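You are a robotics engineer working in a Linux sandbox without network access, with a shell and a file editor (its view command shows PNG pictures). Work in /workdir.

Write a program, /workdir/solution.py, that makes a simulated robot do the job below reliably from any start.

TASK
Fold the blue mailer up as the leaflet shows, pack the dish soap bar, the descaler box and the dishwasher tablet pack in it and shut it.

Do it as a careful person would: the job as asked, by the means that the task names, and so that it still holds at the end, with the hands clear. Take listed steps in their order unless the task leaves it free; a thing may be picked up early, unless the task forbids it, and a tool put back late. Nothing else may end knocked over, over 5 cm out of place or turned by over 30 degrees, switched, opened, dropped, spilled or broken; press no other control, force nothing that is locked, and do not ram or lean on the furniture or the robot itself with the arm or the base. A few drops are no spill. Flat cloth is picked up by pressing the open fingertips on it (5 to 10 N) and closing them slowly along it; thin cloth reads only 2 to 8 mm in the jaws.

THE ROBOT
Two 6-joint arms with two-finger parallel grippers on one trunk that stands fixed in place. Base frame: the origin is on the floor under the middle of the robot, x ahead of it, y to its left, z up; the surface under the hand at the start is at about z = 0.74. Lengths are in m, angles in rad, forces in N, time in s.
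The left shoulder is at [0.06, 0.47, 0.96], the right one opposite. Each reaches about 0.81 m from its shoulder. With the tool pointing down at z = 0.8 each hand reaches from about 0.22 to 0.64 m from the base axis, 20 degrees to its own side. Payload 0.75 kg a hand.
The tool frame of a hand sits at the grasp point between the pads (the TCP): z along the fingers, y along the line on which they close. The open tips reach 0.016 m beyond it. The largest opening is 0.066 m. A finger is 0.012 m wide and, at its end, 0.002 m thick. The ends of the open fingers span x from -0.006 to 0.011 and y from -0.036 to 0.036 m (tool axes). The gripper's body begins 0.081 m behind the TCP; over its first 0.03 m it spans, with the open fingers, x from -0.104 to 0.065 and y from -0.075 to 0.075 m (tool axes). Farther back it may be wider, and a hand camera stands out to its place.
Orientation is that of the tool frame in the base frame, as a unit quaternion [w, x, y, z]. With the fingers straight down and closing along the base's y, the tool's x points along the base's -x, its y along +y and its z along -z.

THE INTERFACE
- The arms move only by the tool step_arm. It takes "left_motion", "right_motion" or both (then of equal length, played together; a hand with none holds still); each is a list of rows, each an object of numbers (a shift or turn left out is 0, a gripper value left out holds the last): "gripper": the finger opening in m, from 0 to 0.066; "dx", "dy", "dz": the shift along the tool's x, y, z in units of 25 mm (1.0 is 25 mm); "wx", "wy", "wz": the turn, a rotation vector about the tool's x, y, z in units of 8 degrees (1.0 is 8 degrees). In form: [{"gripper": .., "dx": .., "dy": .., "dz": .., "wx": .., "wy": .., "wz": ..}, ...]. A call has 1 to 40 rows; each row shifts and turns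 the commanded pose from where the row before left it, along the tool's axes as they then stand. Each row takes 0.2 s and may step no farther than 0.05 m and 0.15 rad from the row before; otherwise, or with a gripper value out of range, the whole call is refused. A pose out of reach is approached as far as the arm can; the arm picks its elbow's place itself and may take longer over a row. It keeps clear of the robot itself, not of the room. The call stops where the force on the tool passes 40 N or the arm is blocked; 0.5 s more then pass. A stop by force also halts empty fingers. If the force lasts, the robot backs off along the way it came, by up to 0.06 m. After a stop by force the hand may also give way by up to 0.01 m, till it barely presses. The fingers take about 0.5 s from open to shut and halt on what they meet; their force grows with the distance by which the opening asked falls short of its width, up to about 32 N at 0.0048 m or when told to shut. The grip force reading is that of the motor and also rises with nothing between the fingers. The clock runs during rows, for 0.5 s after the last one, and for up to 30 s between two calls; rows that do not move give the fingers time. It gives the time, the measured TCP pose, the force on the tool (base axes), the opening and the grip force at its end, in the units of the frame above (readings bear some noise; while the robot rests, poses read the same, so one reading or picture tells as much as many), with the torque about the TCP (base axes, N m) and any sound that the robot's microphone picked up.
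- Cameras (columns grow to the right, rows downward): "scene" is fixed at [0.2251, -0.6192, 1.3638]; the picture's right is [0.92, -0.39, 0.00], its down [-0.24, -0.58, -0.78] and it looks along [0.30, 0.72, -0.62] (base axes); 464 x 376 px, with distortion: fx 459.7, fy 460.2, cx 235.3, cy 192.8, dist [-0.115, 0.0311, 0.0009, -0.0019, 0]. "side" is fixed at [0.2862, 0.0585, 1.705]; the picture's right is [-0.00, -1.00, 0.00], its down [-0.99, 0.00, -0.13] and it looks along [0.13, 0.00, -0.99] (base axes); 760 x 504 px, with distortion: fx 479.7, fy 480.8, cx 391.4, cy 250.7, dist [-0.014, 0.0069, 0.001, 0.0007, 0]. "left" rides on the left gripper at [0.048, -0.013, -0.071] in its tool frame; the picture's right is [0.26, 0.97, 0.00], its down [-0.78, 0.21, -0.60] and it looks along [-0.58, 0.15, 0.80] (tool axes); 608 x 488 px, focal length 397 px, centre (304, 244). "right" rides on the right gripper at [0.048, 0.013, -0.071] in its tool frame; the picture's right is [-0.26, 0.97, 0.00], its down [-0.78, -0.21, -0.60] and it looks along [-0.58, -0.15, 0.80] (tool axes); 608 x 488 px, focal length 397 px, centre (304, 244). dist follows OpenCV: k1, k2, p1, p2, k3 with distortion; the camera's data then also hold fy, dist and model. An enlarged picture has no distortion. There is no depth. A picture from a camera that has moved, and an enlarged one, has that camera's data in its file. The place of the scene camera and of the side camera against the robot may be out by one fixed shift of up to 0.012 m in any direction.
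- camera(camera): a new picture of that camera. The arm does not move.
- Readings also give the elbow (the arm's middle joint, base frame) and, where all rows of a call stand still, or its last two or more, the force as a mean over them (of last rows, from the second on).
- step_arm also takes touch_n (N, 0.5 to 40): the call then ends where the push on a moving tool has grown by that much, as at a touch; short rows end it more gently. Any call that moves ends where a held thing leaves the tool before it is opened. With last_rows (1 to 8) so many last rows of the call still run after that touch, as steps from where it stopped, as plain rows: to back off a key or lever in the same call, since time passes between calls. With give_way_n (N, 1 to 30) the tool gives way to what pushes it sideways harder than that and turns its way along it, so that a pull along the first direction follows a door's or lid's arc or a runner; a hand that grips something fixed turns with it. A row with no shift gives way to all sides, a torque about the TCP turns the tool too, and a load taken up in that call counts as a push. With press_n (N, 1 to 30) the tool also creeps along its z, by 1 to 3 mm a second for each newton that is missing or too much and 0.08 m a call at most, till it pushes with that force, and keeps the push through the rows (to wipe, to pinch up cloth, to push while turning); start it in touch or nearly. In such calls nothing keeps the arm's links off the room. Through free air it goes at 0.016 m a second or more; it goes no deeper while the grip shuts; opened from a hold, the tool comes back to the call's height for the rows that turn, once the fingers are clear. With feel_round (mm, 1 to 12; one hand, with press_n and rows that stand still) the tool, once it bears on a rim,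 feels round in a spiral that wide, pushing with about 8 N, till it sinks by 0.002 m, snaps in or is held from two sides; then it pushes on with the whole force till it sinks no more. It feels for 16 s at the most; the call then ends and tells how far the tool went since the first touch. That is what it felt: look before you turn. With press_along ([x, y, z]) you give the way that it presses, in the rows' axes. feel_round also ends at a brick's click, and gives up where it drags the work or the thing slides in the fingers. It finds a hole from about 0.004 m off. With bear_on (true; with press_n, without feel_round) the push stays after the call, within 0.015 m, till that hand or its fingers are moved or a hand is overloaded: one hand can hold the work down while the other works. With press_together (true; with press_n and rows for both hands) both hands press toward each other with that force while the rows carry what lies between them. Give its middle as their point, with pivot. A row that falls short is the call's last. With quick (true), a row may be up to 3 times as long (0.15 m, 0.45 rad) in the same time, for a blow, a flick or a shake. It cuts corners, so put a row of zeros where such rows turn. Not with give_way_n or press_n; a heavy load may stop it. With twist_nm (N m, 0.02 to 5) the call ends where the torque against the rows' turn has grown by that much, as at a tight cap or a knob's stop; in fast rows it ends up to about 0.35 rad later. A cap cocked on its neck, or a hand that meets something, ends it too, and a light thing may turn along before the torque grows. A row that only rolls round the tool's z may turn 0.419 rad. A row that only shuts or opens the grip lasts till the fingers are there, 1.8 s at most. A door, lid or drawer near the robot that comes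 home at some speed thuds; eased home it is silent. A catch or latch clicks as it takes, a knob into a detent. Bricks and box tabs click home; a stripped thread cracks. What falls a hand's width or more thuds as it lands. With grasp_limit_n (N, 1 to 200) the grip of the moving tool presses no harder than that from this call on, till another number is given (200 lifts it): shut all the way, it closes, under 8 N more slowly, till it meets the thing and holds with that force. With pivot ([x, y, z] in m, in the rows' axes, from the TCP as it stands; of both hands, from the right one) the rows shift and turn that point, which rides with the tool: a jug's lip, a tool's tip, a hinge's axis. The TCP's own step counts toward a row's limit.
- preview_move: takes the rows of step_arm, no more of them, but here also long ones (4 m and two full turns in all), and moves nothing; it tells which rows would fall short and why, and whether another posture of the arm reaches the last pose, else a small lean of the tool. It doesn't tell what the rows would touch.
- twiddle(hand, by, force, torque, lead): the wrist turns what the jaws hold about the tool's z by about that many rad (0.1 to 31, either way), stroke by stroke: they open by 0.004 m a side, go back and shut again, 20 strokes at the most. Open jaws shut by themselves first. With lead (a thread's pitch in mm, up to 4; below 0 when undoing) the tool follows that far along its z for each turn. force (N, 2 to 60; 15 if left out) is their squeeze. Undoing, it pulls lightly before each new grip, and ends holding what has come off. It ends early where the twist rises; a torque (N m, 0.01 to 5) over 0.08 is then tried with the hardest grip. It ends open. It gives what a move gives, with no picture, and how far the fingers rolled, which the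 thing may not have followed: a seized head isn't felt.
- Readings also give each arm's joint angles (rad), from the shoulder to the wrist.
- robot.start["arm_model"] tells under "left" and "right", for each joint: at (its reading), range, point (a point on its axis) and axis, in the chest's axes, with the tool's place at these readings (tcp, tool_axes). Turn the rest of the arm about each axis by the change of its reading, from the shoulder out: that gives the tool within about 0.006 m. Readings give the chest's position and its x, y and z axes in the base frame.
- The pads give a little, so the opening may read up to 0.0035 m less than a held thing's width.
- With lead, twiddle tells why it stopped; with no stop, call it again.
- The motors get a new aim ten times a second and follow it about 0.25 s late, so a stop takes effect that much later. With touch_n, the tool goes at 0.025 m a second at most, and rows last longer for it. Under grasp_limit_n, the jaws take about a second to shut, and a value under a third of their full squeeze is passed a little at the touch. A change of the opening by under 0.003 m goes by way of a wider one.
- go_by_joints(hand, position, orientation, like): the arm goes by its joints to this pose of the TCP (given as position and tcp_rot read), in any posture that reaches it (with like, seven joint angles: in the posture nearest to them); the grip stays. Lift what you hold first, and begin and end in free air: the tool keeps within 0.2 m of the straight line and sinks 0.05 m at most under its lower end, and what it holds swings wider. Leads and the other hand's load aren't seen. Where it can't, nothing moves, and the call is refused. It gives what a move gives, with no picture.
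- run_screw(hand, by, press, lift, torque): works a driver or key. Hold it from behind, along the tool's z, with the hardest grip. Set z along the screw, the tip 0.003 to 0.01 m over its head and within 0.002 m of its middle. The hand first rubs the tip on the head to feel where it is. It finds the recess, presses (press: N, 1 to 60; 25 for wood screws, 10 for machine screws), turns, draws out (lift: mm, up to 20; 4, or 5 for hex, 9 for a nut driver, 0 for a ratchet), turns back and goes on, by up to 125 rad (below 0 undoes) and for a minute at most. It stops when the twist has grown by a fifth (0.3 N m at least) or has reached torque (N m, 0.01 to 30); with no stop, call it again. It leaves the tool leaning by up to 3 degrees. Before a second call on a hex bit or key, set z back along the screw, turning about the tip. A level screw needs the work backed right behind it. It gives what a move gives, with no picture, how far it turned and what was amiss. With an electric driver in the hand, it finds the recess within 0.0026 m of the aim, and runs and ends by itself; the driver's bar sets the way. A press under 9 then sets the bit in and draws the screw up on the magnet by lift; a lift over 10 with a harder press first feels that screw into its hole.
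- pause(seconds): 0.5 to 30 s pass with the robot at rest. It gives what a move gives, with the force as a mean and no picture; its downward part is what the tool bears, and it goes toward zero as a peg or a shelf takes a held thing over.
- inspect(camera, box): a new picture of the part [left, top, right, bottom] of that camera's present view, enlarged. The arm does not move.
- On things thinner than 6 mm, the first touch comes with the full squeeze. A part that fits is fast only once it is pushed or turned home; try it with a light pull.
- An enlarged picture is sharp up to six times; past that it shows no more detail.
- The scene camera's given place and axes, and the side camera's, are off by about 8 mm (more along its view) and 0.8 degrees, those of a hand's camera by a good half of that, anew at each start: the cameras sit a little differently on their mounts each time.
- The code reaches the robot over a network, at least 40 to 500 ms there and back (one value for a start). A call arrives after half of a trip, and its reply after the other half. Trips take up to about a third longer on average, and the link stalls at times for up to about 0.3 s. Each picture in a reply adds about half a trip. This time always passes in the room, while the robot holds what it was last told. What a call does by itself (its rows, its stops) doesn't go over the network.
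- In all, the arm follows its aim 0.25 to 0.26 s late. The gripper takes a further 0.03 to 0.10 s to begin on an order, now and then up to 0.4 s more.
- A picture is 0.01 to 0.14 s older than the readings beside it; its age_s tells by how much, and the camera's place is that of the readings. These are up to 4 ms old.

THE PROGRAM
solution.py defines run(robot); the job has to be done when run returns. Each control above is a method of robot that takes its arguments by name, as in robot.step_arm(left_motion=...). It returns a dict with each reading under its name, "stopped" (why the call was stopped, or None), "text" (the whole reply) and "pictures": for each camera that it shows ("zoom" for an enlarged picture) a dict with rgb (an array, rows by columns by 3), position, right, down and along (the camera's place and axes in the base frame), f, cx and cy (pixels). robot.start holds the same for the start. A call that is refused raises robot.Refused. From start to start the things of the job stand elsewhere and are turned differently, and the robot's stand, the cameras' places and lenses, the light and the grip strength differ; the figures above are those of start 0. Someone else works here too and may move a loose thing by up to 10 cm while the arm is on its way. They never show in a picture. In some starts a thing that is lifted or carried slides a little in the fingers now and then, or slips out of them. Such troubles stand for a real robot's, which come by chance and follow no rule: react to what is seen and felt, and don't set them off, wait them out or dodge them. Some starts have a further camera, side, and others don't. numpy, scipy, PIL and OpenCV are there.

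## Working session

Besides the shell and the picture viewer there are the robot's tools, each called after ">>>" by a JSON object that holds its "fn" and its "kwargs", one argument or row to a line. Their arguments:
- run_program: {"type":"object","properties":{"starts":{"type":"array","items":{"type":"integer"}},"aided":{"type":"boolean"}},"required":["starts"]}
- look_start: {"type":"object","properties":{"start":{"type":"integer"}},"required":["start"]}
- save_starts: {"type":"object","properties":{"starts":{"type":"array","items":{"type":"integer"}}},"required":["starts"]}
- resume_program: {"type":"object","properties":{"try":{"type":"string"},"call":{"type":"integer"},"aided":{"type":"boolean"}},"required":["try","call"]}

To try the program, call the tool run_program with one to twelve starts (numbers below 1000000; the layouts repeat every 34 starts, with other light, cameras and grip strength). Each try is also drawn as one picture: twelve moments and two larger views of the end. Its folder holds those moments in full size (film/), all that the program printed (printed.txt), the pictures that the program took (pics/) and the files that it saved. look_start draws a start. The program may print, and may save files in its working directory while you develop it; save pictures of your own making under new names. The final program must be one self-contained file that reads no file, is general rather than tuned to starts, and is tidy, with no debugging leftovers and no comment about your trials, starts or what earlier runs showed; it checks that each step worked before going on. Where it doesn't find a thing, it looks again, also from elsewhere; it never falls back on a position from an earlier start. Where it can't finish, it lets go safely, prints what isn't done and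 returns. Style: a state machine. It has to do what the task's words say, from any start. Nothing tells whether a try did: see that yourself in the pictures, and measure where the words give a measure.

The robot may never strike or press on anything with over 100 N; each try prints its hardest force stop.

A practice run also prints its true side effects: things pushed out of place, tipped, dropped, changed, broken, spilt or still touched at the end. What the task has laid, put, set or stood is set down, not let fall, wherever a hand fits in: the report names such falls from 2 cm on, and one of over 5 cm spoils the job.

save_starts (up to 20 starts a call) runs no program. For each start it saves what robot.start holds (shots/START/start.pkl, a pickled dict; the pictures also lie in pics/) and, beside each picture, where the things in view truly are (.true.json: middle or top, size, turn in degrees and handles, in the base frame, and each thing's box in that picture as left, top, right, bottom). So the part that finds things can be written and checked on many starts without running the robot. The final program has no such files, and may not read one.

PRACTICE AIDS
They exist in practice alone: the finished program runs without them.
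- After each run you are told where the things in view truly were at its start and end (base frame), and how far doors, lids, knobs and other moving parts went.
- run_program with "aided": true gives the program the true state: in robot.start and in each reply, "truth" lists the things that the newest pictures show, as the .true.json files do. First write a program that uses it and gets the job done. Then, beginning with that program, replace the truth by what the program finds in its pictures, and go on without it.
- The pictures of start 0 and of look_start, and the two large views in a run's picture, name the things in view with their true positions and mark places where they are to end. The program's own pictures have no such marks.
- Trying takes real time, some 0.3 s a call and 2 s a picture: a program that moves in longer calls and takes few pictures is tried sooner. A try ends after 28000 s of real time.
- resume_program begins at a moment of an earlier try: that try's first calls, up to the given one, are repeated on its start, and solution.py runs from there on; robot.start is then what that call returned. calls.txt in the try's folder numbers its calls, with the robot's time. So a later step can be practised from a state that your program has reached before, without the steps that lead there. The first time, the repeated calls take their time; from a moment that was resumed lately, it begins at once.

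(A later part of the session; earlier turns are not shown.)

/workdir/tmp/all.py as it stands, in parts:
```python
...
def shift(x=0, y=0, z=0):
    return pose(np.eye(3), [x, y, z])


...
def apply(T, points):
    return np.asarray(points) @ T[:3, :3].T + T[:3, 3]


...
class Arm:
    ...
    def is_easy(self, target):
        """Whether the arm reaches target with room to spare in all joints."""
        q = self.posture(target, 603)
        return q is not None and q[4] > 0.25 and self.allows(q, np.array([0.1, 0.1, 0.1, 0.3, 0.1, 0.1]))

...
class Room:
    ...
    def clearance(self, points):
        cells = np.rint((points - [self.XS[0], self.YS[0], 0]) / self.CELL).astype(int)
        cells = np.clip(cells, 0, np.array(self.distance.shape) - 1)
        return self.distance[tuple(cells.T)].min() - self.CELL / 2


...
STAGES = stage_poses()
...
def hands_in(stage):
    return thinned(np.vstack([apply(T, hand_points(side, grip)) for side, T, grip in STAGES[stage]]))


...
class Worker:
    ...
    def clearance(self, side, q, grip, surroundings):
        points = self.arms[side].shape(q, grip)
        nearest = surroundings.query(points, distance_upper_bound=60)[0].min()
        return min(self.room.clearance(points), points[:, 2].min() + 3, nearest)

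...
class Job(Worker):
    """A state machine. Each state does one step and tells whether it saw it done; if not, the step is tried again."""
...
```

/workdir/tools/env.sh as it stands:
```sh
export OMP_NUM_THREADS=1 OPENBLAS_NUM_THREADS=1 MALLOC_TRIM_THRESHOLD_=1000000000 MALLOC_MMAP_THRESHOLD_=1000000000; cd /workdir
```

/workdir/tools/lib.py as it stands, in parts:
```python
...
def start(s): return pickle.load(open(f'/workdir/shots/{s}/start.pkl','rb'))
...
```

```bash
cd /workdir && cat dev/t.py && cat tools/build.py && cat dev/final/90_job.py
```

```text
SHOW=("back","front","left outer","right outer","base")
PROBE=("raise the left wall","raise the right wall"); PROBE_IN=("raise_side",); Job.TRIES=4
"""build.py final | build.py dev/override.py [RUN START MARK_INDEX_OR_NAME]"""
import sys,glob,pickle
src=''.join(open(f).read() for f in sorted(glob.glob('/workdir/dev/final/*.py')))
if sys.argv[1]!='final':
    src+=open('/workdir/dev/harness.py').read(); R=None
    if len(sys.argv)>2:
        d=glob.glob(f'/workdir/runs/{int(sys.argv[2]):03d}_start{sys.argv[3]}')[0]; M=pickle.load(open(d+'/marks.pkl','rb')); k=sys.argv[4]
        R=[m for m in M if m[1]==int(k)][-1] if k.isdigit() else [m for m in M if m[0]==k][0]
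        if len(sys.argv)>5: R=(sys.argv[5],)+R[1:]
        print('resume',d.split('/')[-1],'call',R[1],R[0],len(R[2]))
    src+=f'RESUME={R!r}\n'+''.join(open(f).read() for f in sys.argv[1].split(','))
if sys.argv[1]=='final': src=''.join(l for l in src.splitlines(True) if not l.rstrip().endswith('# DEV'))
compile(src,'s','exec'); open('/workdir/solution.py','w').write(src)
# ---------------------------------------------------------------- the job

class Job(Worker):
    """A state machine. Each state does one step and tells whether it saw it done; if not, the step is tried again."""

    TRIES = 4
    CALIBRATION = [((0, 0.2, -1), (1, 0, 0), (70, 40, 0), 260), ((0, 0.2, -1), (1, 0, 0), (0, 130, 0), 190),
                   ((-0.3, 0.1, -1), (1, 1, 0), (90, 80, 0), 220), ((0, 0.35, -1), (0, 1, 0), (30, 40, 0), 280),
                   ((0, 0, -1), (0, 1, 0), (100, 80, 0), 210), ((0.25, 0.15, -1), (-1, 0, 0), (20, 100, 0), 210),
                   ((0, 1, -2), (-1, 1, 0), (0, 90, 0), 270), ((0, 1, -1.2), (-1, 0, -0.3), (20, 70, 0), 270),
                   ((-0.3, 1, -0.7), (-1, 0, -1), (10, 80, 0), 270), ((0, 1, -0.4), (-1, 0, -1), (10, 70, 0), 280),
                   ((0, 1, -0.75), (0, 0, -1), (30, 110, 0), 260), ((0, 1, -0.5), (1, 0, -1), (60, 80, 0), 250),
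                   ((0, 1, -0.65), (1, 0, 0), (10, 60, 0), 290), ((0, 1, -1), (1, 0, 0), (50, 40, 0), 260)]
    HOLDS = {"stand back": (LEFT, "left flap"), "stand front": (LEFT, "left flap"), "right": (LEFT, "front wall"),
             "left": (RIGHT, "front wall"), "closing": (RIGHT, "front wall")}
    STATES = {
        "survey the table": ("survey",),
        "lay the blank straight": ("place_blank",),
        "calibrate": ("calibrate",),
        "lift the front wall": ("lift_wall", FRONT),
        "lift the back wall": ("lift_wall", BACK),
        "stand the back wall up": ("stand_back_wall",),
        "stand the front wall up": ("stand_front_wall",),
        "fold the right ears in": ("fold_ears", RIGHT),
        "raise the right wall": ("raise_side", RIGHT),
        "lock the right wall": ("lock_side", RIGHT),
        "fold the left ears in": ("fold_ears", LEFT),
        "raise the left wall": ("raise_side", LEFT),
        "lock the left wall": ("lock_side", LEFT),
        "set the box down": ("place_box",),
        "pack the descaler box": ("pack", 0),
        "pack the tablet pack": ("pack", 1),
        "pack the soap bar": ("pack", 2),
        "fold the left wing": ("fold_wing", LEFT),
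        "fold the right wing": ("fold_wing", RIGHT),
        "fold the tuck flap": ("fold_tuck",),
        "shut the lid": ("shut",)}
    NEXT = dict(zip(STATES, [*STATES, "done"][1:]))

    def __init__(self, robot):
        super().__init__(robot)
        self.state, self.tries = "survey the table", 0
        self.places, self.pried = {}, set()

    def run(self):
        while self.state != "done":
            if self.step(self.state):
                self.state, self.tries = self.NEXT[self.state], 0
            else:
                self.tries += 1
                if self.tries == self.TRIES:
                    return self.give_up()

    def step(self, state):
        method, *arguments = self.STATES[state]
        try:
            return getattr(self, method)(*arguments)
        except Trouble as trouble:
            print(f"{state}: {trouble}")
            self.recover()
            return False

    def recover(self, look=True):
        """Let go of everything, and see afresh how the mailer stands."""
        for side in sorted(SIDES, key=lambda side: self.holds[side] is not None):
            try:
                if self.holds[side] in self.items:
                    self.put_back(side, self.holds[side])
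                else:
                    self.withdraw(side, OPEN)
            except Trouble as trouble:
                print(f"while letting go: {trouble}")
        try:
            self.rest()
            if look and self.mailer:
                self.doubts = {name: 10 if doubt == 4 else doubt for name, doubt in self.doubts.items()}
                self.doubts["base"] = max(self.mailer.angles["back"] / 2.4, self.FIXED)
                self.measure(RIGHT)
        except Trouble as trouble:
            print(f"while looking at the mailer: {trouble}")

    def give_up(self):
        self.recover(look=False)
        states = list(self.STATES)
        print("Not done:", ", ".join(states[states.index(self.state):]))

    # ------------------------------------------------------------ getting ready

    def survey(self):
        views = self.survey_views(1 - 0.08 * self.tries)
        frame = find_blank(views)
        if frame is None:
            return False
        frame = self.calibrate_on(views, frame, 1)
        if frame is None:
            return False
        self.room.find_edges(views, frame)
        for item in self.items:
            item.frame = item.search(views, self.room, (470, 10), (260, 430))
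        if any(item.frame is None for item in self.items):
            return False
        self.mailer = Mailer(frame)
        self.room.find_obstacles(views, np.vstack([self.mailer.points()] + [item.points() for item in self.items]))
        self.choose_places()
        return True

    def choose_places(self):
        for stage, *neighbours in (["left"], ["closing", "left"], ["stand back", "left"], ["lift front", "stand back"],
                                   ["lift back", "lift front", "stand back"], ["stand front", "stand back", "left"],
                                   ["right", "stand front", "left"]):
            self.places[stage] = self.choose_place(stage, [self.places[name] for name in neighbours])

    def calibrate_on(self, views, frame, least):
        frame, agreeing = calibrate(self.arms, views, frame)
        self.body.fixed_poses |= {view.source: view.pose for view in views if view.joints is None and agreeing[view.source]}
        self.agreeing = agreeing  # DEV
        return frame if min(agreeing[name] for name in SIDES.values()) >= least else None

    def choose_place(self, stage, preferred):
        """A place for the mailer at which the hands have room for a stage; a preferred one, if that will do."""
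        def within_reach(frame):
            for index, (side, T, _) in enumerate(poses):
                if not self.arms[side].is_easy(frame @ T):
                    poses.insert(0, poses.pop(index))
                    return False
            return True

        poses, hands, card = list(STAGES[stage]), hands_in(stage), card_in(stage)
        places = grid(np.arange(265, 440, 10), np.arange(-170, 111, 10), np.arange(-30, 31, 10)).reshape(-1, 3)
        middle = np.mean([place_of(frame) for frame in preferred[:1]] * 2 + [[365, 10, 0]], axis=0)
        costs = np.linalg.norm((places - middle) * [1, 1, 4], axis=1)
        frames = preferred + [on_table(*place) for place in places[np.argsort(costs)]]
        frames = [frame for frame in frames if self.room.on_table(apply(frame, [[-85, -125, 0], [-85, 125, 0]])).all()]
        spare = [min(self.room.clearance(apply(frame, hands)) - 17, self.room.clearance(apply(frame, card)) - 7) for frame in frames]
        lacking = np.minimum(spare + 4 * (np.arange(len(frames)) < len(preferred)), 0)
        for index in np.argsort(-lacking, kind="stable"):
            if lacking[index] > -25 and within_reach(frames[index]):
                return frames[index]
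        raise Trouble(f"there is no room for the {stage} stage")

    def work_area(self, stages):
        """The part of the table that the mailer and the hands pass over in some stages."""
        card = apply(inverse(self.mailer.frame), self.mailer.points()[::3])
        frames, points = [self.mailer.frame] + [self.places[stage] for stage in stages], []
        for stage, start, place in zip(stages, frames, frames[1:]):
            points += [apply(frame, card) for frame in line(start, place, 10, 0.04)]
            points += [apply(place @ T, hand_points(side, grip)) for side, T, grip in STAGES[stage]]
        points = np.vstack(points)
        return cKDTree(points[points[:, 2] < 28, :2])

    def foreseen(self, stage):
        """A copy of the job to plan with, in which the open box stands at its place for a stage."""
        job = copy.copy(self)
        job.mailer = Mailer(self.places[stage], {"front": 88, "back": 85} | self.locked(LEFT) | self.locked(RIGHT))
        return job

    def make_room(self, stage):
        """Put aside the things that would be in the way of a stage; if possible, out of the way of all later ones too."""
        def would_be_hemmed_in(item):
            return self.best_grasp(item, item.frame) and not self.foreseen(stage).best_grasp(item, item.frame)

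        stages = list(STAGES)[list(STAGES).index(stage):]
        for item in self.items:
            if not item.packed and (item.lies_in(self.work_area(stages if stage == "lift front" else [stage]))
                                    or stage == "closing" and not self.is_placed(stage) and would_be_hemmed_in(item)):
                self.put_aside(item, *self.get_over(item), stages)

    def place_blank(self):
        self.bring_to("lift front")
        return self.is_placed("lift front")

    def is_placed(self, stage):
        frame, place = self.mailer.frame, self.places[stage]
        room, best = (self.room.clearance(apply(T, hands_in(stage))) for T in (frame, place))
        leeway = 3 if any(item.packed for item in self.items) else 1
        return (is_near(frame, place, 12 * leeway, 4 * leeway) and room > min(best, 10) - 8
                and all(self.arms[side].posture(frame @ T) is not None for side, T, _ in STAGES[stage]))

    def drag_poses(self, stage):
        """For each hand that can follow the mailer to its place for a stage, where its shut fingers are to press."""
        def is_clear(side, T, frame):
            hand = apply(T, hand_points(side, 0))
            return (self.arms[side].is_easy(T) and self.room.clearance(hand) > 5
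                    and raised.query(apply(inverse(frame), hand), distance_upper_bound=20)[0].min() > 12)

        raised, start, end = self.mailer.changed(np.eye(4), base=0).raised(), self.mailer.frame, self.places[stage]
        spots = [(0, 130), (0, 190), (0, 90), (-20, 170), (20, 170), (-75, 100), (150, 100)]
        poses = {}
        for side, (x, out), lean in itertools.product(SIDES, spots[:7 if self.mailer.angles["front"] < 10 else 5], (20, 35)):
            first, last = (shift(*apply(frame, [x, side * out, 0])) @ pressing(side, 0, 0, CARD, lean) for frame in (start, end))
            if side not in poses and all(is_clear(side, *way) for way in ((shift(z=35) @ first, start), (first, start), (last, end))):
                poses[side] = inverse(start) @ first
        return poses

    def drag(self, stage):
        """Press on the flat parts and draw the mailer toward its place, stretch by stretch, till a finger has slid too far."""
        def fingers():
            return np.array([apply(inverse(self.mailer.frame) @ self.arms[side].pose, FINGERTIP) for side in poses])

        poses = self.drag_poses(stage)
        if not poses:
            raise Trouble("neither hand can draw the mailer to its place")
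        self.rest()
        for side, T in poses.items():
            self.press(side, "card", T, 14, 0)
        start = fingers()
        for _ in range(6):
            frames = line(self.mailer.frame, self.places[stage], 12, 0.05)
            moves = np.array([apply(frame, fingers()) - apply(self.mailer.frame, fingers()) for frame in frames])
            moves = moves[np.linalg.norm(moves, axis=2).max(1) < 75]
            self.body.move({side: [self.arms[side].aim] for side in poses},
                           loads={side: 4 * move / max(np.linalg.norm(move), 8) - 14 * Z for side, move in zip(poses, moves[-1])})
            self.body.move({side: [shift(*move) @ self.arms[side].aim for move in moves[:, index]] for index, side in enumerate(poses)})
            self.mailer = self.mailer.changed(frames[len(moves) - 1])
            self.measure()
            self.slid = fingers() - start  # DEV
            if is_near(self.mailer.frame, self.places[stage], 6, 2) or np.abs(fingers() - start).max() > 18:
                break
        self.rest()
        self.measure(RIGHT)

    def carry(self, side, stage):
        """Take the mailer to its place for a stage, with the hand that pinches its front wall."""
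        self.park(-side)
        grip, load = self.aim(side), self.arms[side].load
        self.go(side, [shift(z=4) @ grip], load=0 * Z)
        self.body.move({side: [frame @ shift(z=4) @ grip for frame in line(self.mailer.frame, self.places[stage], 10, 0.04)]})
        self.follow(self.mailer.changed(self.places[stage]))
        self.go(side, [grip], load=load)
        self.measure(-side)

    def bring_to(self, stage):
        """Clear the place for a stage and take the mailer there, as far as that can be done without a new pinch."""
        self.make_room(stage)
        for side in SIDES:
            if self.is_holding(side, "front wall") and not self.is_placed(stage):
                self.carry(side, stage)
        for _ in range(3 if stage in FLAT_STAGES else 0):
            if not self.is_placed(stage):
                self.drag(stage)

    def hold(self, stage):
        """Have the mailer at its place for a stage, and held as that stage needs it."""
        side, name = self.HOLDS[stage]
        self.bring_to(stage)
        if not self.is_holding(side, name):
            self.release(side)
            self.release(-side)
            if name == "front wall":
                self.measure(side)
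                self.pinch(side, name, on_front_wall(side, np.clip(self.mailer.angles["front"], 85, 90)), shift(-3, 32 * side, 60), 12)
            else:
                self.press(side, name, ON_LEFT_FLAP, 20)
            self.measure(-side)
            if name == "front wall":
                self.bring_to(stage)

    def calibrate(self):
        self.measure()
        views = self.fixed_views(260)
        for side in SIDES:
            for choice in self.CALIBRATION:
                views += self.look(side, [choice])
            self.park(side)
        frame = self.calibrate_on(views + self.fixed_views(260), self.mailer.frame, 6)
        if frame is not None:
< truncated lines 282-481 >
...oduct(leans, sorted(SIDES, key=lambda side: -side * frame[1, 3])):
            for way in sorted((frame, frame @ turn(Z, 180)), key=lambda way: -way[0, 0]):
                if (self.can_grasp(side, item, way @ across_item(lean), margin)
                        and (lean != PACKING_LEAN or self.arms[side].is_easy(over_berth))):
                    return side, way, lean
        return None

    def beside(self, item):
        return cKDTree(np.vstack([other.points() for other in self.items if other is not item] + [self.mailer.points()]))

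    def free_place(self, side, item, lean, stages):
        """The nearest good place for a thing, out of the way for as many of the stages as possible."""
        others = self.beside(item)
        places = grid(np.arange(225, 660, 15), np.arange(-480, self.room.rack + 130, 15), np.arange(-180, 180, 30)).reshape(-1, 3)
        places = places[np.argsort(np.linalg.norm(places[:, :2] - item.frame[:2, 3], axis=1) + 0.2 * np.abs(places[:, 2]))]
        outline = item.points(np.eye(4))[::3]
        for count, leans in [(count, [PACKING_LEAN]) for count in range(len(stages), 0, -1)] + [(1, [lean])]:
            area, later = self.work_area(stages[:count]), self.foreseen(stages[count - 1])
            if lean == PACKING_LEAN and not item.lies_in(area) and later.best_grasp(item, item.frame, leans):
                return item.frame
            for place in places[area.query(places[:, :2], distance_upper_bound=50)[0] > 38]:
                frame = on_table(*place)
                points = apply(frame, outline)
                if (self.room.on_table(points, 15).all() and self.room.clearance(points) > 20
                        and area.query(points[:, :2], distance_upper_bound=30)[0].min() > 20
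                        and others.query(points, distance_upper_bound=40)[0].min() > 30
                        and self.can_grasp(side, item, frame @ across_item(lean), 14)
                        and later.best_grasp(item, frame, leans, 14)):
                    return frame
        raise Trouble(f"there is no free place for the {item.name}")

    def find_again(self, item):
        self.rest()
        frame = item.search(self.survey_views(), self.room, (470, 10), (260, 430))
        if frame is None:
            raise Trouble(f"the {item.name} is not to be seen")
        item.frame = frame

    def sight_item(self, side, item):
        """Look at a thing from where the hand is; tells whether it still lies where it was thought to."""
        view = self.body.hand_view(side)
        frame = item.sight(view, self.room, item.frame)
        if frame is None:
            views = [view] + [self.body.fixed_view(name) for name in self.body.fixed]
            frame = item.search(views, self.room, item.frame[:2, 3], (130, 130))
        if frame is None:
            self.find_again(item)
            return False
        frame = frame @ turn(Z, 180 * (frame[:3, 0] @ item.frame[:3, 0] < 0))
        still = is_near(frame, item.frame, 10, 12)
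        item.frame, item.lettering = frame, item.detail(view, frame)
        return still

    def draw_in(self, item):
        """Press on a thing that the fingers cannot get round, and draw it to where they can."""
        def touching(heading, lean):
            toward = np.array([cos(heading), sin(heading), 0])
            return fingertips(item.frame[:3, 3] + (item.size[2] + 1) * Z, -sin(lean) * toward - cos(lean) * Z, -toward)

        def has_room(side, slant, step, margin):
            T = step @ touching(*slant)
            return self.arms[side].is_easy(T) and self.is_free(side, T, 24, margin, item)

        def moves():
            others = self.beside(item)
            gap = min(8, others.query(item.points())[0].min() - 1)
            for distance, way in itertools.product(range(40, 161, 20), range(0, 360, 30)):
                move = shift(distance * cos(way), distance * sin(way))
                points = np.vstack([item.points(frame) for frame in line(item.frame, move @ item.frame, 20)])
                if (self.room.on_table(item.points(move @ item.frame), 15).all() and self.room.clearance(points) > 8
                        and others.query(points)[0].min() > gap and self.best_grasp(item, move @ item.frame, margin=14)
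                        and self.best_grasp(item, shift(*0.7 * move[:3, 3]) @ item.frame)):
                    yield move

        def choose():
            for margin in (10, 4):
                hands = [(side, slant) for side, *slant in itertools.product(SIDES, range(90, 450, 20), (15, 25, 35))
                         if all(has_room(side, slant, shift(z=z), margin) for z in (0, 70))]
                for move in moves() if hands else ():
                    for side, slant in hands:
                        if has_room(side, slant, move, margin):
                            return side, slant, move
            raise Trouble(f"the {item.name} cannot be reached")

        side, slant, move = choose()
        self.travel(side, shift(z=70) @ touching(*slant), OPEN)
        if self.sight_item(side, item):
            T = touching(*slant)
            self.body.move({side: [shift(z=8) @ T]}, grips={side: 24})
            self.body.move({side: [T]}, 4, loads={side: -5 * Z})
            self.body.move({side: [move @ T]}, 10)
            self.withdraw(side, 24)
            item.frame = move @ item.frame

    def get_over(self, item):
        """Bring a hand over a thing and see where exactly it lies; gives the hand's side and its lean."""
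        for _ in range(4):
            self.rest()
            if grasp := self.best_grasp(item, item.frame):
                side, item.frame, lean = grasp
                self.travel(side, item.frame @ across_item(lean) @ OVER_ITEM, OPEN)
                if self.sight_item(side, item):
                    return side, lean
            else:
                self.draw_in(item)
        raise Trouble(f"no hand got over the {item.name}")

    def has_item(self, side, item):
        return -4 < self.arms[side].opening - item.size[1] < 2.5

    def pick_up(self, side, item, lean):
        arm, T = self.arms[side], item.frame @ across_item(lean)
        self.body.move({side: [T @ shift(z=-32)]})
        self.body.settle(side)
        if self.tries < 2 and item.slide_in(self.body.hand_view(side), item.frame) is None:
            raise Trouble(f"the {item.name} has been moved")
        self.body.move({side: [T]}, 10)
        if arm.pose[2, 3] > T[2, 3] + 8:
            raise Trouble(f"a finger has come down on the {item.name}")
        self.body.move({side: [T]}, grips={side: 0})
        if not self.has_item(side, item):
            raise Trouble(f"the {arm.name} hand did not get hold of the {item.name}")
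        arm.grip, arm.held, self.holds[side] = item.size[1], item.points(inverse(across_item(lean))), item
        item.origin, item.lean, item.frame, item.slide = item.frame, lean, None, np.eye(4)
        item.lettering = item.detail(self.body.hand_view(side), arm.pose @ inverse(across_item(lean)))
        self.body.move({side: [shift(z=35) @ T]})
        self.check_load(side, item)

    def check_load(self, side, item):
        if not self.has_item(side, item):
            raise Trouble(f"the {item.name} has slipped out of the fingers")

    def bring_over(self, side, item, frame, offset):
        """Carry a thing to an offset from a place, and see how it sits in the fingers now."""
        arm = self.arms[side]
        self.body.play({side: self.route(side, shift(*offset) @ frame @ across_item(item.lean), arm.grip)})
        arm.learn()
        self.check_load(side, item)
        slide = item.slide_in(self.body.hand_view(side), arm.pose @ inverse(across_item(item.lean)))
        if slide is None:
            raise Trouble(f"the {item.name} has slid far in the fingers")
        item.slide = slide

    def set_down(self, side, item, frame, height):
        corners = apply(item.slide, item.corners())
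        arm, T = self.arms[side], frame @ shift(x=-corners[:, 0].mean(), z=-corners[:, 2].min()) @ across_item(item.lean)
        self.body.move({side: [shift(z=height) @ T]})
        self.body.settle(side)
        self.body.move({side: [shift(z=3) @ T]}, 10)
        self.body.move({side: [arm.aim] * 2}, grips={side: item.size[1] + 7})
        arm.held, self.holds[side], item.frame = arm.held[:0], None, frame
        self.body.move({side: [shift(z=height) @ T]})

    def put_back(self, side, item):
        """After trouble with a thing in the hand: set it down where it came from, or see where it fell."""
        arm = self.arms[side]
        if self.has_item(side, item):
            self.body.move({side: [shift(z=max(90 - arm.aim[2, 3], 0)) @ arm.aim]})
            self.body.play({side: self.route(side, shift(z=35) @ item.origin @ across_item(item.lean), arm.grip)})
            self.set_down(side, item, item.origin, 35)
        else:
            arm.held, self.holds[side], item.frame = arm.held[:0], None, item.origin
            self.withdraw(side, item.size[1] + 7)
            self.find_again(item)

    def put_aside(self, item, side, lean, stages):
        frame = self.free_place(side, item, lean, stages)
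        if frame is not item.frame:
            self.pick_up(side, item, lean)
            self.bring_over(side, item, frame, 45 * Z)
            self.set_down(side, item, frame, 25)
        self.rest()

    def is_inside(self, item):
        return (np.abs(apply(inverse(self.mailer.frame) @ item.frame, item.corners())[:, :2]) < [HALF_DEPTH + 3, HALF_WIDTH]).all()

    def berth(self, item):
        """A thing's place in the box: on top of those that lie there already."""
        frame = self.mailer.frame @ shift(*item.berth)
        outline = cKDTree(item.points(frame)[:, :2])
        tops = [other.frame[2, 3] + other.size[2] for other in self.items
                if other.packed and (outline.query(other.points()[:, :2])[0] < 4).mean() > 0.2]
        return shift(z=max(tops + [CARD])) @ frame

    def pack(self, index):
        item = self.items[index]
        self.rest()
        self.measure(RIGHT if index == 1 else LEFT)
        if not self.is_inside(item):
            self.place_box()
            side, lean = self.get_over(item)
            if lean != PACKING_LEAN:
                self.put_aside(item, side, lean, ["closing"])
                side, lean = self.get_over(item)
            if lean != PACKING_LEAN:
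                return False
            self.pick_up(side, item, lean)
            frame = self.mailer.frame
            self.bring_over(side, item, self.berth(item), 95 * Z - 25 * frame[:3, 0])
            above = self.arms[side].aim
            self.measure()
            if not is_near(frame, self.mailer.frame, 15, 8):
                raise Trouble("the mailer has been moved")
            self.set_down(side, item, self.berth(item), 70)
            self.body.move({side: [above]})
            if not item.shows_in(self.body.hand_view(side)):
                self.find_again(item)
            self.rest()
        item.packed = self.is_inside(item)
        return item.packed

    # ------------------------------------------------------------ the lid

    def hold_tuck(self, side):
        """Pinch the tuck flap, with the box at its place and the lid upright; gives the flap's angle."""
        if not self.is_holding(side, "tuck flap"):
            self.release(-side)
            self.measure(side)
            self.place_box()
            angles = self.mailer.angles
            T = on_tuck(side, angles["tuck"], max(angles["back"] + 0.6 * angles["lid"] + 2, 84))
            self.pinch(side, "tuck flap", T, shift(*-100 * T[:3, 2]), 0)
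            self.go(side, [on_tuck(side, angles["tuck"])], load=-7 * Z)
            self.expect({"back": 88, "lid": 1}, 5)
            self.measure(-side)
        return self.mailer.angles["tuck"]

    def fold_wing(self, side):
        name = SIDES[side] + " wing"
        self.hold_tuck(-side)
        self.reach(side, way_to_wing(side), 0)
        self.go(side, [behind_wing(side, -20)])
        self.expect({name: 99}, 50)
        self.go(side, [behind_wing(side, a) for a in np.linspace(-5, 170, 13)])
        self.body.pause(3)
        self.go(side, [behind_wing(side, a) for a in np.linspace(155, 70, 7)] + [shift(y=65 * side) @ behind_wing(side, 70)])
        return self.measure(side)[name] > 88

    def fold_tuck(self):
        start = self.hold_tuck(LEFT)
        self.expect({"tuck": 53}, 30)
        self.go(LEFT, [on_tuck(LEFT, a) for a in np.linspace(start, 84, 11)[1:]])
        self.body.pause(3)
        self.go(LEFT, [on_tuck(LEFT, a) for a in np.linspace(75, 52, 4)], load=0 * Z)
        self.go(LEFT, [on_tuck(LEFT, 52)] * 2, grip=24)
        self.holds[LEFT] = None
        self.go(LEFT, [on_tuck(LEFT, 52) @ shift(z=-100)])
        return self.measure(RIGHT)["tuck"] > 40

    def lead_tuck_in(self, slope, tuck, back):
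        """Press the tuck flap square to the lid, and lower the lid till the flap is behind the front wall."""
        self.reach(RIGHT, shift(z=30) @ astride_tuck(slope, tuck - 12, 54, back), 54)
        self.go(RIGHT, [astride_tuck(slope, tuck - 12, 54, back)])
        self.body.settle(RIGHT)
        self.expect({"lid": 40, "tuck": 65}, 40)
        self.go(RIGHT, [astride_tuck(slope + 3 * s, tuck + (108 - tuck) * s, 54, back + (85 - back) * s)
                        for s in np.linspace(0, 1, 8)], pace=5, load=-3 * Z)
        way = [astride_tuck(s, np.interp(s, [57, 69], [107, 104])) for s in np.linspace(slope + 14, 69, 5)]
        self.go(RIGHT, way[:1], grip=43, gradual=True, pace=4)
        for index, T in enumerate(way[1:], 1):
            self.go(RIGHT, [T], pace=5)
            if index > 2 and self.arms[RIGHT].pose[2, 3] > self.arms[RIGHT].aim[2, 3] + 2.5:
                self.go(RIGHT, way[index - 1:0:-1], pace=8)
                self.withdraw(RIGHT, OPEN)
                return False
        self.go(RIGHT, [on_lid(75, 85, 47, 10, 56)], grip=47)
        self.go(RIGHT, [on_lid(75, 85, radius=56)], grip=OPEN, gradual=True, pace=3)
        return True

    def shut(self):
        self.press(LEFT, "rim", ON_RIM, 14, 40)
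        angles = self.measure(RIGHT)
        slope = angles["back"] + angles["lid"] - 90
        if slope > 62:
            self.reach(RIGHT, shift(z=25) @ on_lid(min(angles["lid"], 79), 86), OPEN)
        elif not self.lead_tuck_in(slope, angles["tuck"], angles["back"]):
            return False
        self.expect({"lid": 91, "tuck": 88}, 50)
        self.expect({"back": 90}, 4)
        self.go(RIGHT, [on_lid(*angles) for angles in ((79, 86), (83, 87), (87, 88), (89, 89), (90, 90))], load=-12 * Z)
        self.body.pause(3)
        self.go(RIGHT, [shift(z=2) @ on_lid(90, 90)], load=0 * Z)
        self.go(RIGHT, [shift(z=25) @ on_lid(90, 90)], pace=5)
        self.rest()
        angles = self.measure(RIGHT)
        self.rest()
        return angles["back"] + angles["lid"] > 174 - 2 * self.tries


def run(robot):
    Job(robot).run()
```

```bash
cd /workdir && cat dev/harness.py && cat dev/aid.py && cat dev/probe.py && ls runs | tail -5
```

```text
# ================================================================ DEV HARNESS
import pickle as _pk, time as _time, traceback as _tb, zlib as _zl, sys as _sys
np.set_printoptions(precision=1, suppress=True, linewidth=200)
LOG = []; MARKS = []; JOB = []
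def note(*a, **k): print(*a, **k, file=open("states.txt", "a"))
def fmt(v): return " ".join("%.0f" % u for u in v)
class Proxy:
    def __init__(s, robot, n=0):
        s._r = robot; s.n = n; s.start = robot.start; s.Refused = robot.Refused; s.last = robot.start; s.t = 0; s.truth = robot.start.get("truth")
    def __getattr__(s, k):
        f = getattr(s._r, k)
        def g(*a, **kw):
            if k == "inspect" or k == "camera": s.cam = kw["camera"]
            s.n += 1; r = f(*a, **kw); s.last = r; s.t = r.get("time", s.t)
            if r.get("truth"): s.truth = r["truth"]
            if r.get("stopped"): note("   STOP", s.n, where().split("/")[-1], r["stopped"][:70])
            if r.get("heard"): note("<%s>" % r["heard"], end="")
            return r
        return g
def where():
    return "/".join("%s:%d" % (f.name, f.lineno) for f in _tb.extract_stack()[:-2] if f.name in vars(Job) and f.name not in ("run", "go", "travel"))
_view_init = View.__init__
def _init(s, picture, source, joints=None):
    _view_init(s, picture, source, joints)
    if JOB:
        j = JOB[0]; p = j.body.robot
        s.entry = dict(kind="view", call=p.n, source=source, joints=joints, meta={k: v for k, v in picture.items() if k != "rgb"}, where=where(), truth=p.last.get("truth"))
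        LOG.append(s.entry)
View.__init__ = _init
for _name in ("hand_view", "fixed_view"):
    def _wrap(f):
        def g(*a, **k):
            v = f(*a, **k); v.entry["pose"] = v.pose; return v
        return g
    setattr(Body, _name, _wrap(getattr(Body, _name)))
CLASSES = {c.__name__: c for c in globals().copy().values() if isinstance(c, type) and c.__module__ == Arm.__module__}
def pack_state(o):
    if isinstance(o, Proxy): return None
    if isinstance(o, View): return ("@", "View", {k: v for k, v in vars(o).items() if k in ("source", "joints", "pose", "given_pose", "focal", "centre", "size")})
    if type(o).__name__ in CLASSES and not isinstance(o, tuple): return ("@", type(o).__name__, pack_state(vars(o)))
    if type(o) is dict: return {k: pack_state(v) for k, v in o.items()}
    if type(o) is list: return [pack_state(v) for v in o]
    return o
def unpack_state(o):
    if type(o) is tuple and len(o) == 3 and isinstance(o[0], str) and o[0] == "@":
        x = object.__new__(CLASSES[o[1]]); x.__dict__.update(unpack_state(o[2])); return x
    if type(o) is dict: return {k: unpack_state(v) for k, v in o.items()}
    if type(o) is list: return [unpack_state(v) for v in o]
    return o
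_step = Job.step
def _logged_step(s, state):
    MARKS.append((state, s.body.robot.n, _zl.compress(_pk.dumps(pack_state(s)))))
    note("%s #%d" % (state.replace(" the",""), s.body.robot.n), end=" ")
    if state in STOP_AT: raise KeyboardInterrupt
    return _step(s, state)
Job.step = _logged_step
STOP_AT = ()
MOVES = []
_take = Body.take
def _logged_take(b, r):
    _take(b, r); j = JOB[0] if JOB else None
    if j is not None:
        F = j.mailer.frame if j.mailer else np.eye(4); out = []
        for arm in b.arms.values():
            tip = lambda T: apply(inverse(F) @ T, FINGERTIP); e = difference(arm.aim, arm.pose)
            out.append("%s %s e %s r%.1f F %s g%.0f" % (arm.name[0].upper(), fmt(tip(arm.pose)), fmt(tip(arm.pose) - tip(arm.aim)), np.degrees(np.linalg.norm(e[3:])), fmt(r[arm.name + "_force"]), arm.opening))
        odd = [l for l in str(r.get("text")).split("\n") if any(k in l for k in ("short", "reach", "stopped", "longer"))]
        MOVES.append("%d %.0fs %s | %s | %s" % (b.robot.n, b.robot.t, where().split("/")[-1], " | ".join(out), " ".join(odd)[:200]))
    return r
Body.take = _logged_take
def run(robot):
    proxy = Proxy(robot)
    if RESUME:
        state, proxy.n, blob = RESUME; job = unpack_state(_pk.loads(_zl.decompress(blob))); job.body.robot = proxy; job.body.take(robot.start); job.state = state
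    else:
        _pk.dump({k: v for k, v in robot.start.items() if k != "pictures"} | {"pictures": {n: {k: v for k, v in p.items() if k != "rgb"} for n, p in robot.start["pictures"].items()}}, open("start.pkl", "wb"))
        job = Job(proxy)
    JOB.append(job)
    try: job.run()
    except KeyboardInterrupt: pass
    except Exception: print(_tb.format_exc()[-1500:])
    finally:
        open("moves.txt", "w").write("\n".join(MOVES)); _pk.dump(LOG, open("log.pkl", "wb")); _pk.dump(MARKS, open("marks.pkl", "wb")); print("calls", proxy.n, "time", proxy.t, "MB", __import__("resource").getrusage(0).ru_maxrss // 1024)
# truth instead of the tracker; logs what the tracker would get
def true_state(truth):
    A={}; M=None
    for t in truth or []:
        n=t["name"]
        if n=="blue mailer": M=on_table(t["centre"][0]*1000,t["centre"][1]*1000,t["yaw"]+90); A["tilt"]=t["tilt"]
        elif n.startswith("blue mailer ") and "now" in t:
            A[n[12:].replace("wall top","top").replace(" wall","").replace("lid wing","wing").replace(" flap","")]=t["now"]
    return M,A
def gather(views):
    M=None; A={}
    for v in views:
        m,a=true_state(v.entry["truth"]); A|=a; M=m if m is not None else M
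    return M,A
def short(A): return " ".join("%s%.0f"%("".join(w[0] if len(k.split())>1 else w[:2] for w in k.split()),v) for k,v in sorted(A.items()) if abs(v)>2.5)
_cal=Job.calibrate_on
def _calibrate_on(s,views,frame,least):
    f=_cal(s,views,frame,least); M,_=gather(views)
    if f is not None and M is not None: s.B=f@inverse(M); note("  cal",list(s.agreeing.values()),fmt(place_of(f)),"true",fmt(place_of(M)))
    LOG.append(dict(kind="cal",frame=f,true=M,poses=[v.pose for v in views],calls=[v.entry["call"] for v in views],arms={k:(a.offsets,a.base,a.camera) for k,a in s.arms.items()},fixed=dict(s.body.fixed_poses)))
    return f
Job.calibrate_on=_calibrate_on
_track=Worker.track
USE_TRUTH=False
def _aided(s,views):
    M,A=gather(views); tilt=A.pop("tilt",0)
    LOG.append(dict(kind="track",where=where(),state=s.state,calls=[v.entry["call"] for v in views],frame=s.mailer.frame,angles=dict(s.mailer.angles),doubts=dict(s.doubts),true=(M,A,tilt),B=getattr(s,"B",None),
        arms={k:dict(pose=a.pose,opening=a.opening,points=np.float32(a.shape(a.joints,a.opening))) for k,a in s.arms.items()},holds={k:str(h) for k,h in s.holds.items()},items=[(i.frame,i.packed) for i in s.items]))
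    m=s.mailer.changed(s.mailer.frame if M is None else s.B@M,**A) if USE_TRUTH else _track(s,views)
    LOG[-1]["result"]=(m.frame,dict(m.angles)); s.last_true=(M,A,tilt)
    return m
Worker.track=_aided
_ls=Job.step
def _step2(s,state):
    ok=_ls(s,state)
    if not ok: print("FAILED",state,s.body.robot.n)
    if not getattr(s,"last_true",None): note("ok" if ok else "FAILED")
    if getattr(s,"last_true",None) and s.last_true[0] is not None: M,A,t=s.last_true; note("    ","ok" if ok else "FAILED",fmt(place_of(M)),"t%d"%t if t else "",short(A)); s.last_true=None
    return ok
Job.step=_step2
_bo=Job.bring_over
def _bring_over(s,side,item,frame,offset):
    try: _bo(s,side,item,frame,offset)
    finally: note("[slide %s %.2f]"%(fmt(difference(np.eye(4),item.slide)*[1,1,1,57,57,57]),item.scores if np.isscalar(item.scores) else -1),end="")
Job.bring_over=_bring_over
_dr=Job.drag
def _drag(s,stage):
    _dr(s,stage); note("[drag %s slid %.0f]"%(fmt(place_of(inverse(s.places[stage])@s.mailer.frame)),np.abs(s.slid).max()),end="")
Job.drag=_drag
_si=Item.shows_in
def _shows_in(s,view):
    r=_si(s,view); note("[in %s %.2f]"%(s.colour,s.shown),end=""); return r
Item.shows_in=_shows_in
_sl=Item.slide_in
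def _slide_in(s,view,frame):
    r=_sl(s,view,frame)
    if s.frame is not None: note("[near %s %.2f]"%(s.colour,s.scores if np.isscalar(s.scores) else -1),end="")
    return r
Item.slide_in=_slide_in
# after each move in some states: truth, the hands' errors and forces
PROBE=(); PROBE_IN=()
_play=Body.play
def _probed(b,paths,*a,**k):
    r=_play(b,paths,*a,**k); j=JOB[0]; w=where()
    if j.state in PROBE and "look" not in [f.name for f in _tb.extract_stack()] and (not PROBE_IN or any(n in w for n in PROBE_IN)):
        last=b.robot.last; M,A=gather(j.fixed_views()); t=A.pop("tilt",0); F=j.mailer.frame; out=[]
        for sd in paths:
            arm=b.arms[sd]; tip=lambda T:apply(inverse(F)@T,FINGERTIP); e=difference(arm.aim,arm.pose)
            out.append("%s tip %s err %s rot %s F %s"%(arm.name[0],fmt(tip(arm.pose)),fmt(tip(arm.pose)-tip(arm.aim))," ".join("%.1f"%v for v in np.degrees(e[3:])),fmt(last[arm.name+"_force"])))
        print(b.robot.n,w.split("/")[-1],"|"," ".join(out),"|",None if M is None else fmt(place_of(inverse(F)@j.B@M)),"t%d"%t,short({k:v for k,v in A.items() if k in SHOW}),file=open("probe.txt","a"))
    return r
Body.play=_probed
SHOW=("back","front","lid")
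081_start234
081_start235
081_start236
081_start237
081_start252
```

```bash
cd /workdir && . tools/env.sh && cat > dev/t.py <<'EOF'
SHOW=("back","front","left outer","right outer","base")
PROBE=(); PROBE_IN=(); Job.TRIES=4
_st3=Job.step
def _step3(s,state):
    if state=="pack the soap bar" and not getattr(s,"hooked",0) and HOOK(s):
        s.hooked=1
        for d in ((0,-45),(0,45),(-45,0),(45,0),(-32,-32),(-32,32)):
            f=shift(*d)@s.places["closing"]
            if all(s.arms[sd].is_easy(f@T) for sd,T,_ in STAGES["closing"]) and s.room.clearance(apply(f,hands_in("closing")))>10:
                s.places["closing"]=f; print("hook",d); break
    return _st3(s,state)
Job.step=_step3
def HOOK(s):
    return abs(s.body.robot.start["left_position"][0]-L28[0])+abs(s.body.robot.start["left_position"][1]-L28[1])>0.002
EOF
ls runs/081_start232; head -c 600 runs/081_start232/calls.txt; ls shots | head -50 | tr '\n' ' '
```

```text
calls.txt
film
film.png
pics
printed.txt
solution.py
1 2.4 s step_arm
2 3.3 s go_by_joints
3 3.5 s camera
4 5.7 s step_arm
5 6.6 s go_by_joints
6 6.7 s camera
7 8.8 s step_arm
8 8.9 s camera
9 11.0 s step_arm
10 11.2 s camera
11 13.3 s step_arm
12 13.4 s camera
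13 15.2 s step_arm
14 15.4 s camera
15 19.2 s step_arm
16 19.4 s camera
17 23.2 s step_arm
18 23.4 s camera
19 27.2 s step_arm
20 27.4 s camera
21 31.2 s step_arm
22 31.4 s camera
23 35.5 s step_arm
24 35.6 s camera
25 39.6 s step_arm
26 40.0 s camera
27 43.7 s step_arm
28 47.2 s step_arm
29 47.4 s camera
30 47.6 s camera
31 58.1 s step_arm
32 58.3 s camera
33 60.4 s step_arm
34 61.3 s st0 1 10 1020 1021 1022 1023 1024 1025 1026 1027 1028 1029 1030 1031 1032 1033 1034 1035 1036 1037 1038 1039 11 12 13 14 15 16 17 18 19 2 20 21 22 23 232 24 25 26 27 28 29 3 30 31 32 33 4 
```

```bash
cd /workdir && . tools/env.sh && python3 - <<'EOF'
import pickle
s=pickle.load(open('shots/232/start.pkl','rb')); print(s['left_position'])
open('dev/t.py','a').write('L28=%r\n'%(list(map(float,s['left_position'])),))
EOF
python3 tools/build.py dev/aid.py,dev/probe.py,dev/t.py && wc -l solution.py
```

```text
[0.3502, 0.0414, 0.9851]
2493 solution.py
```

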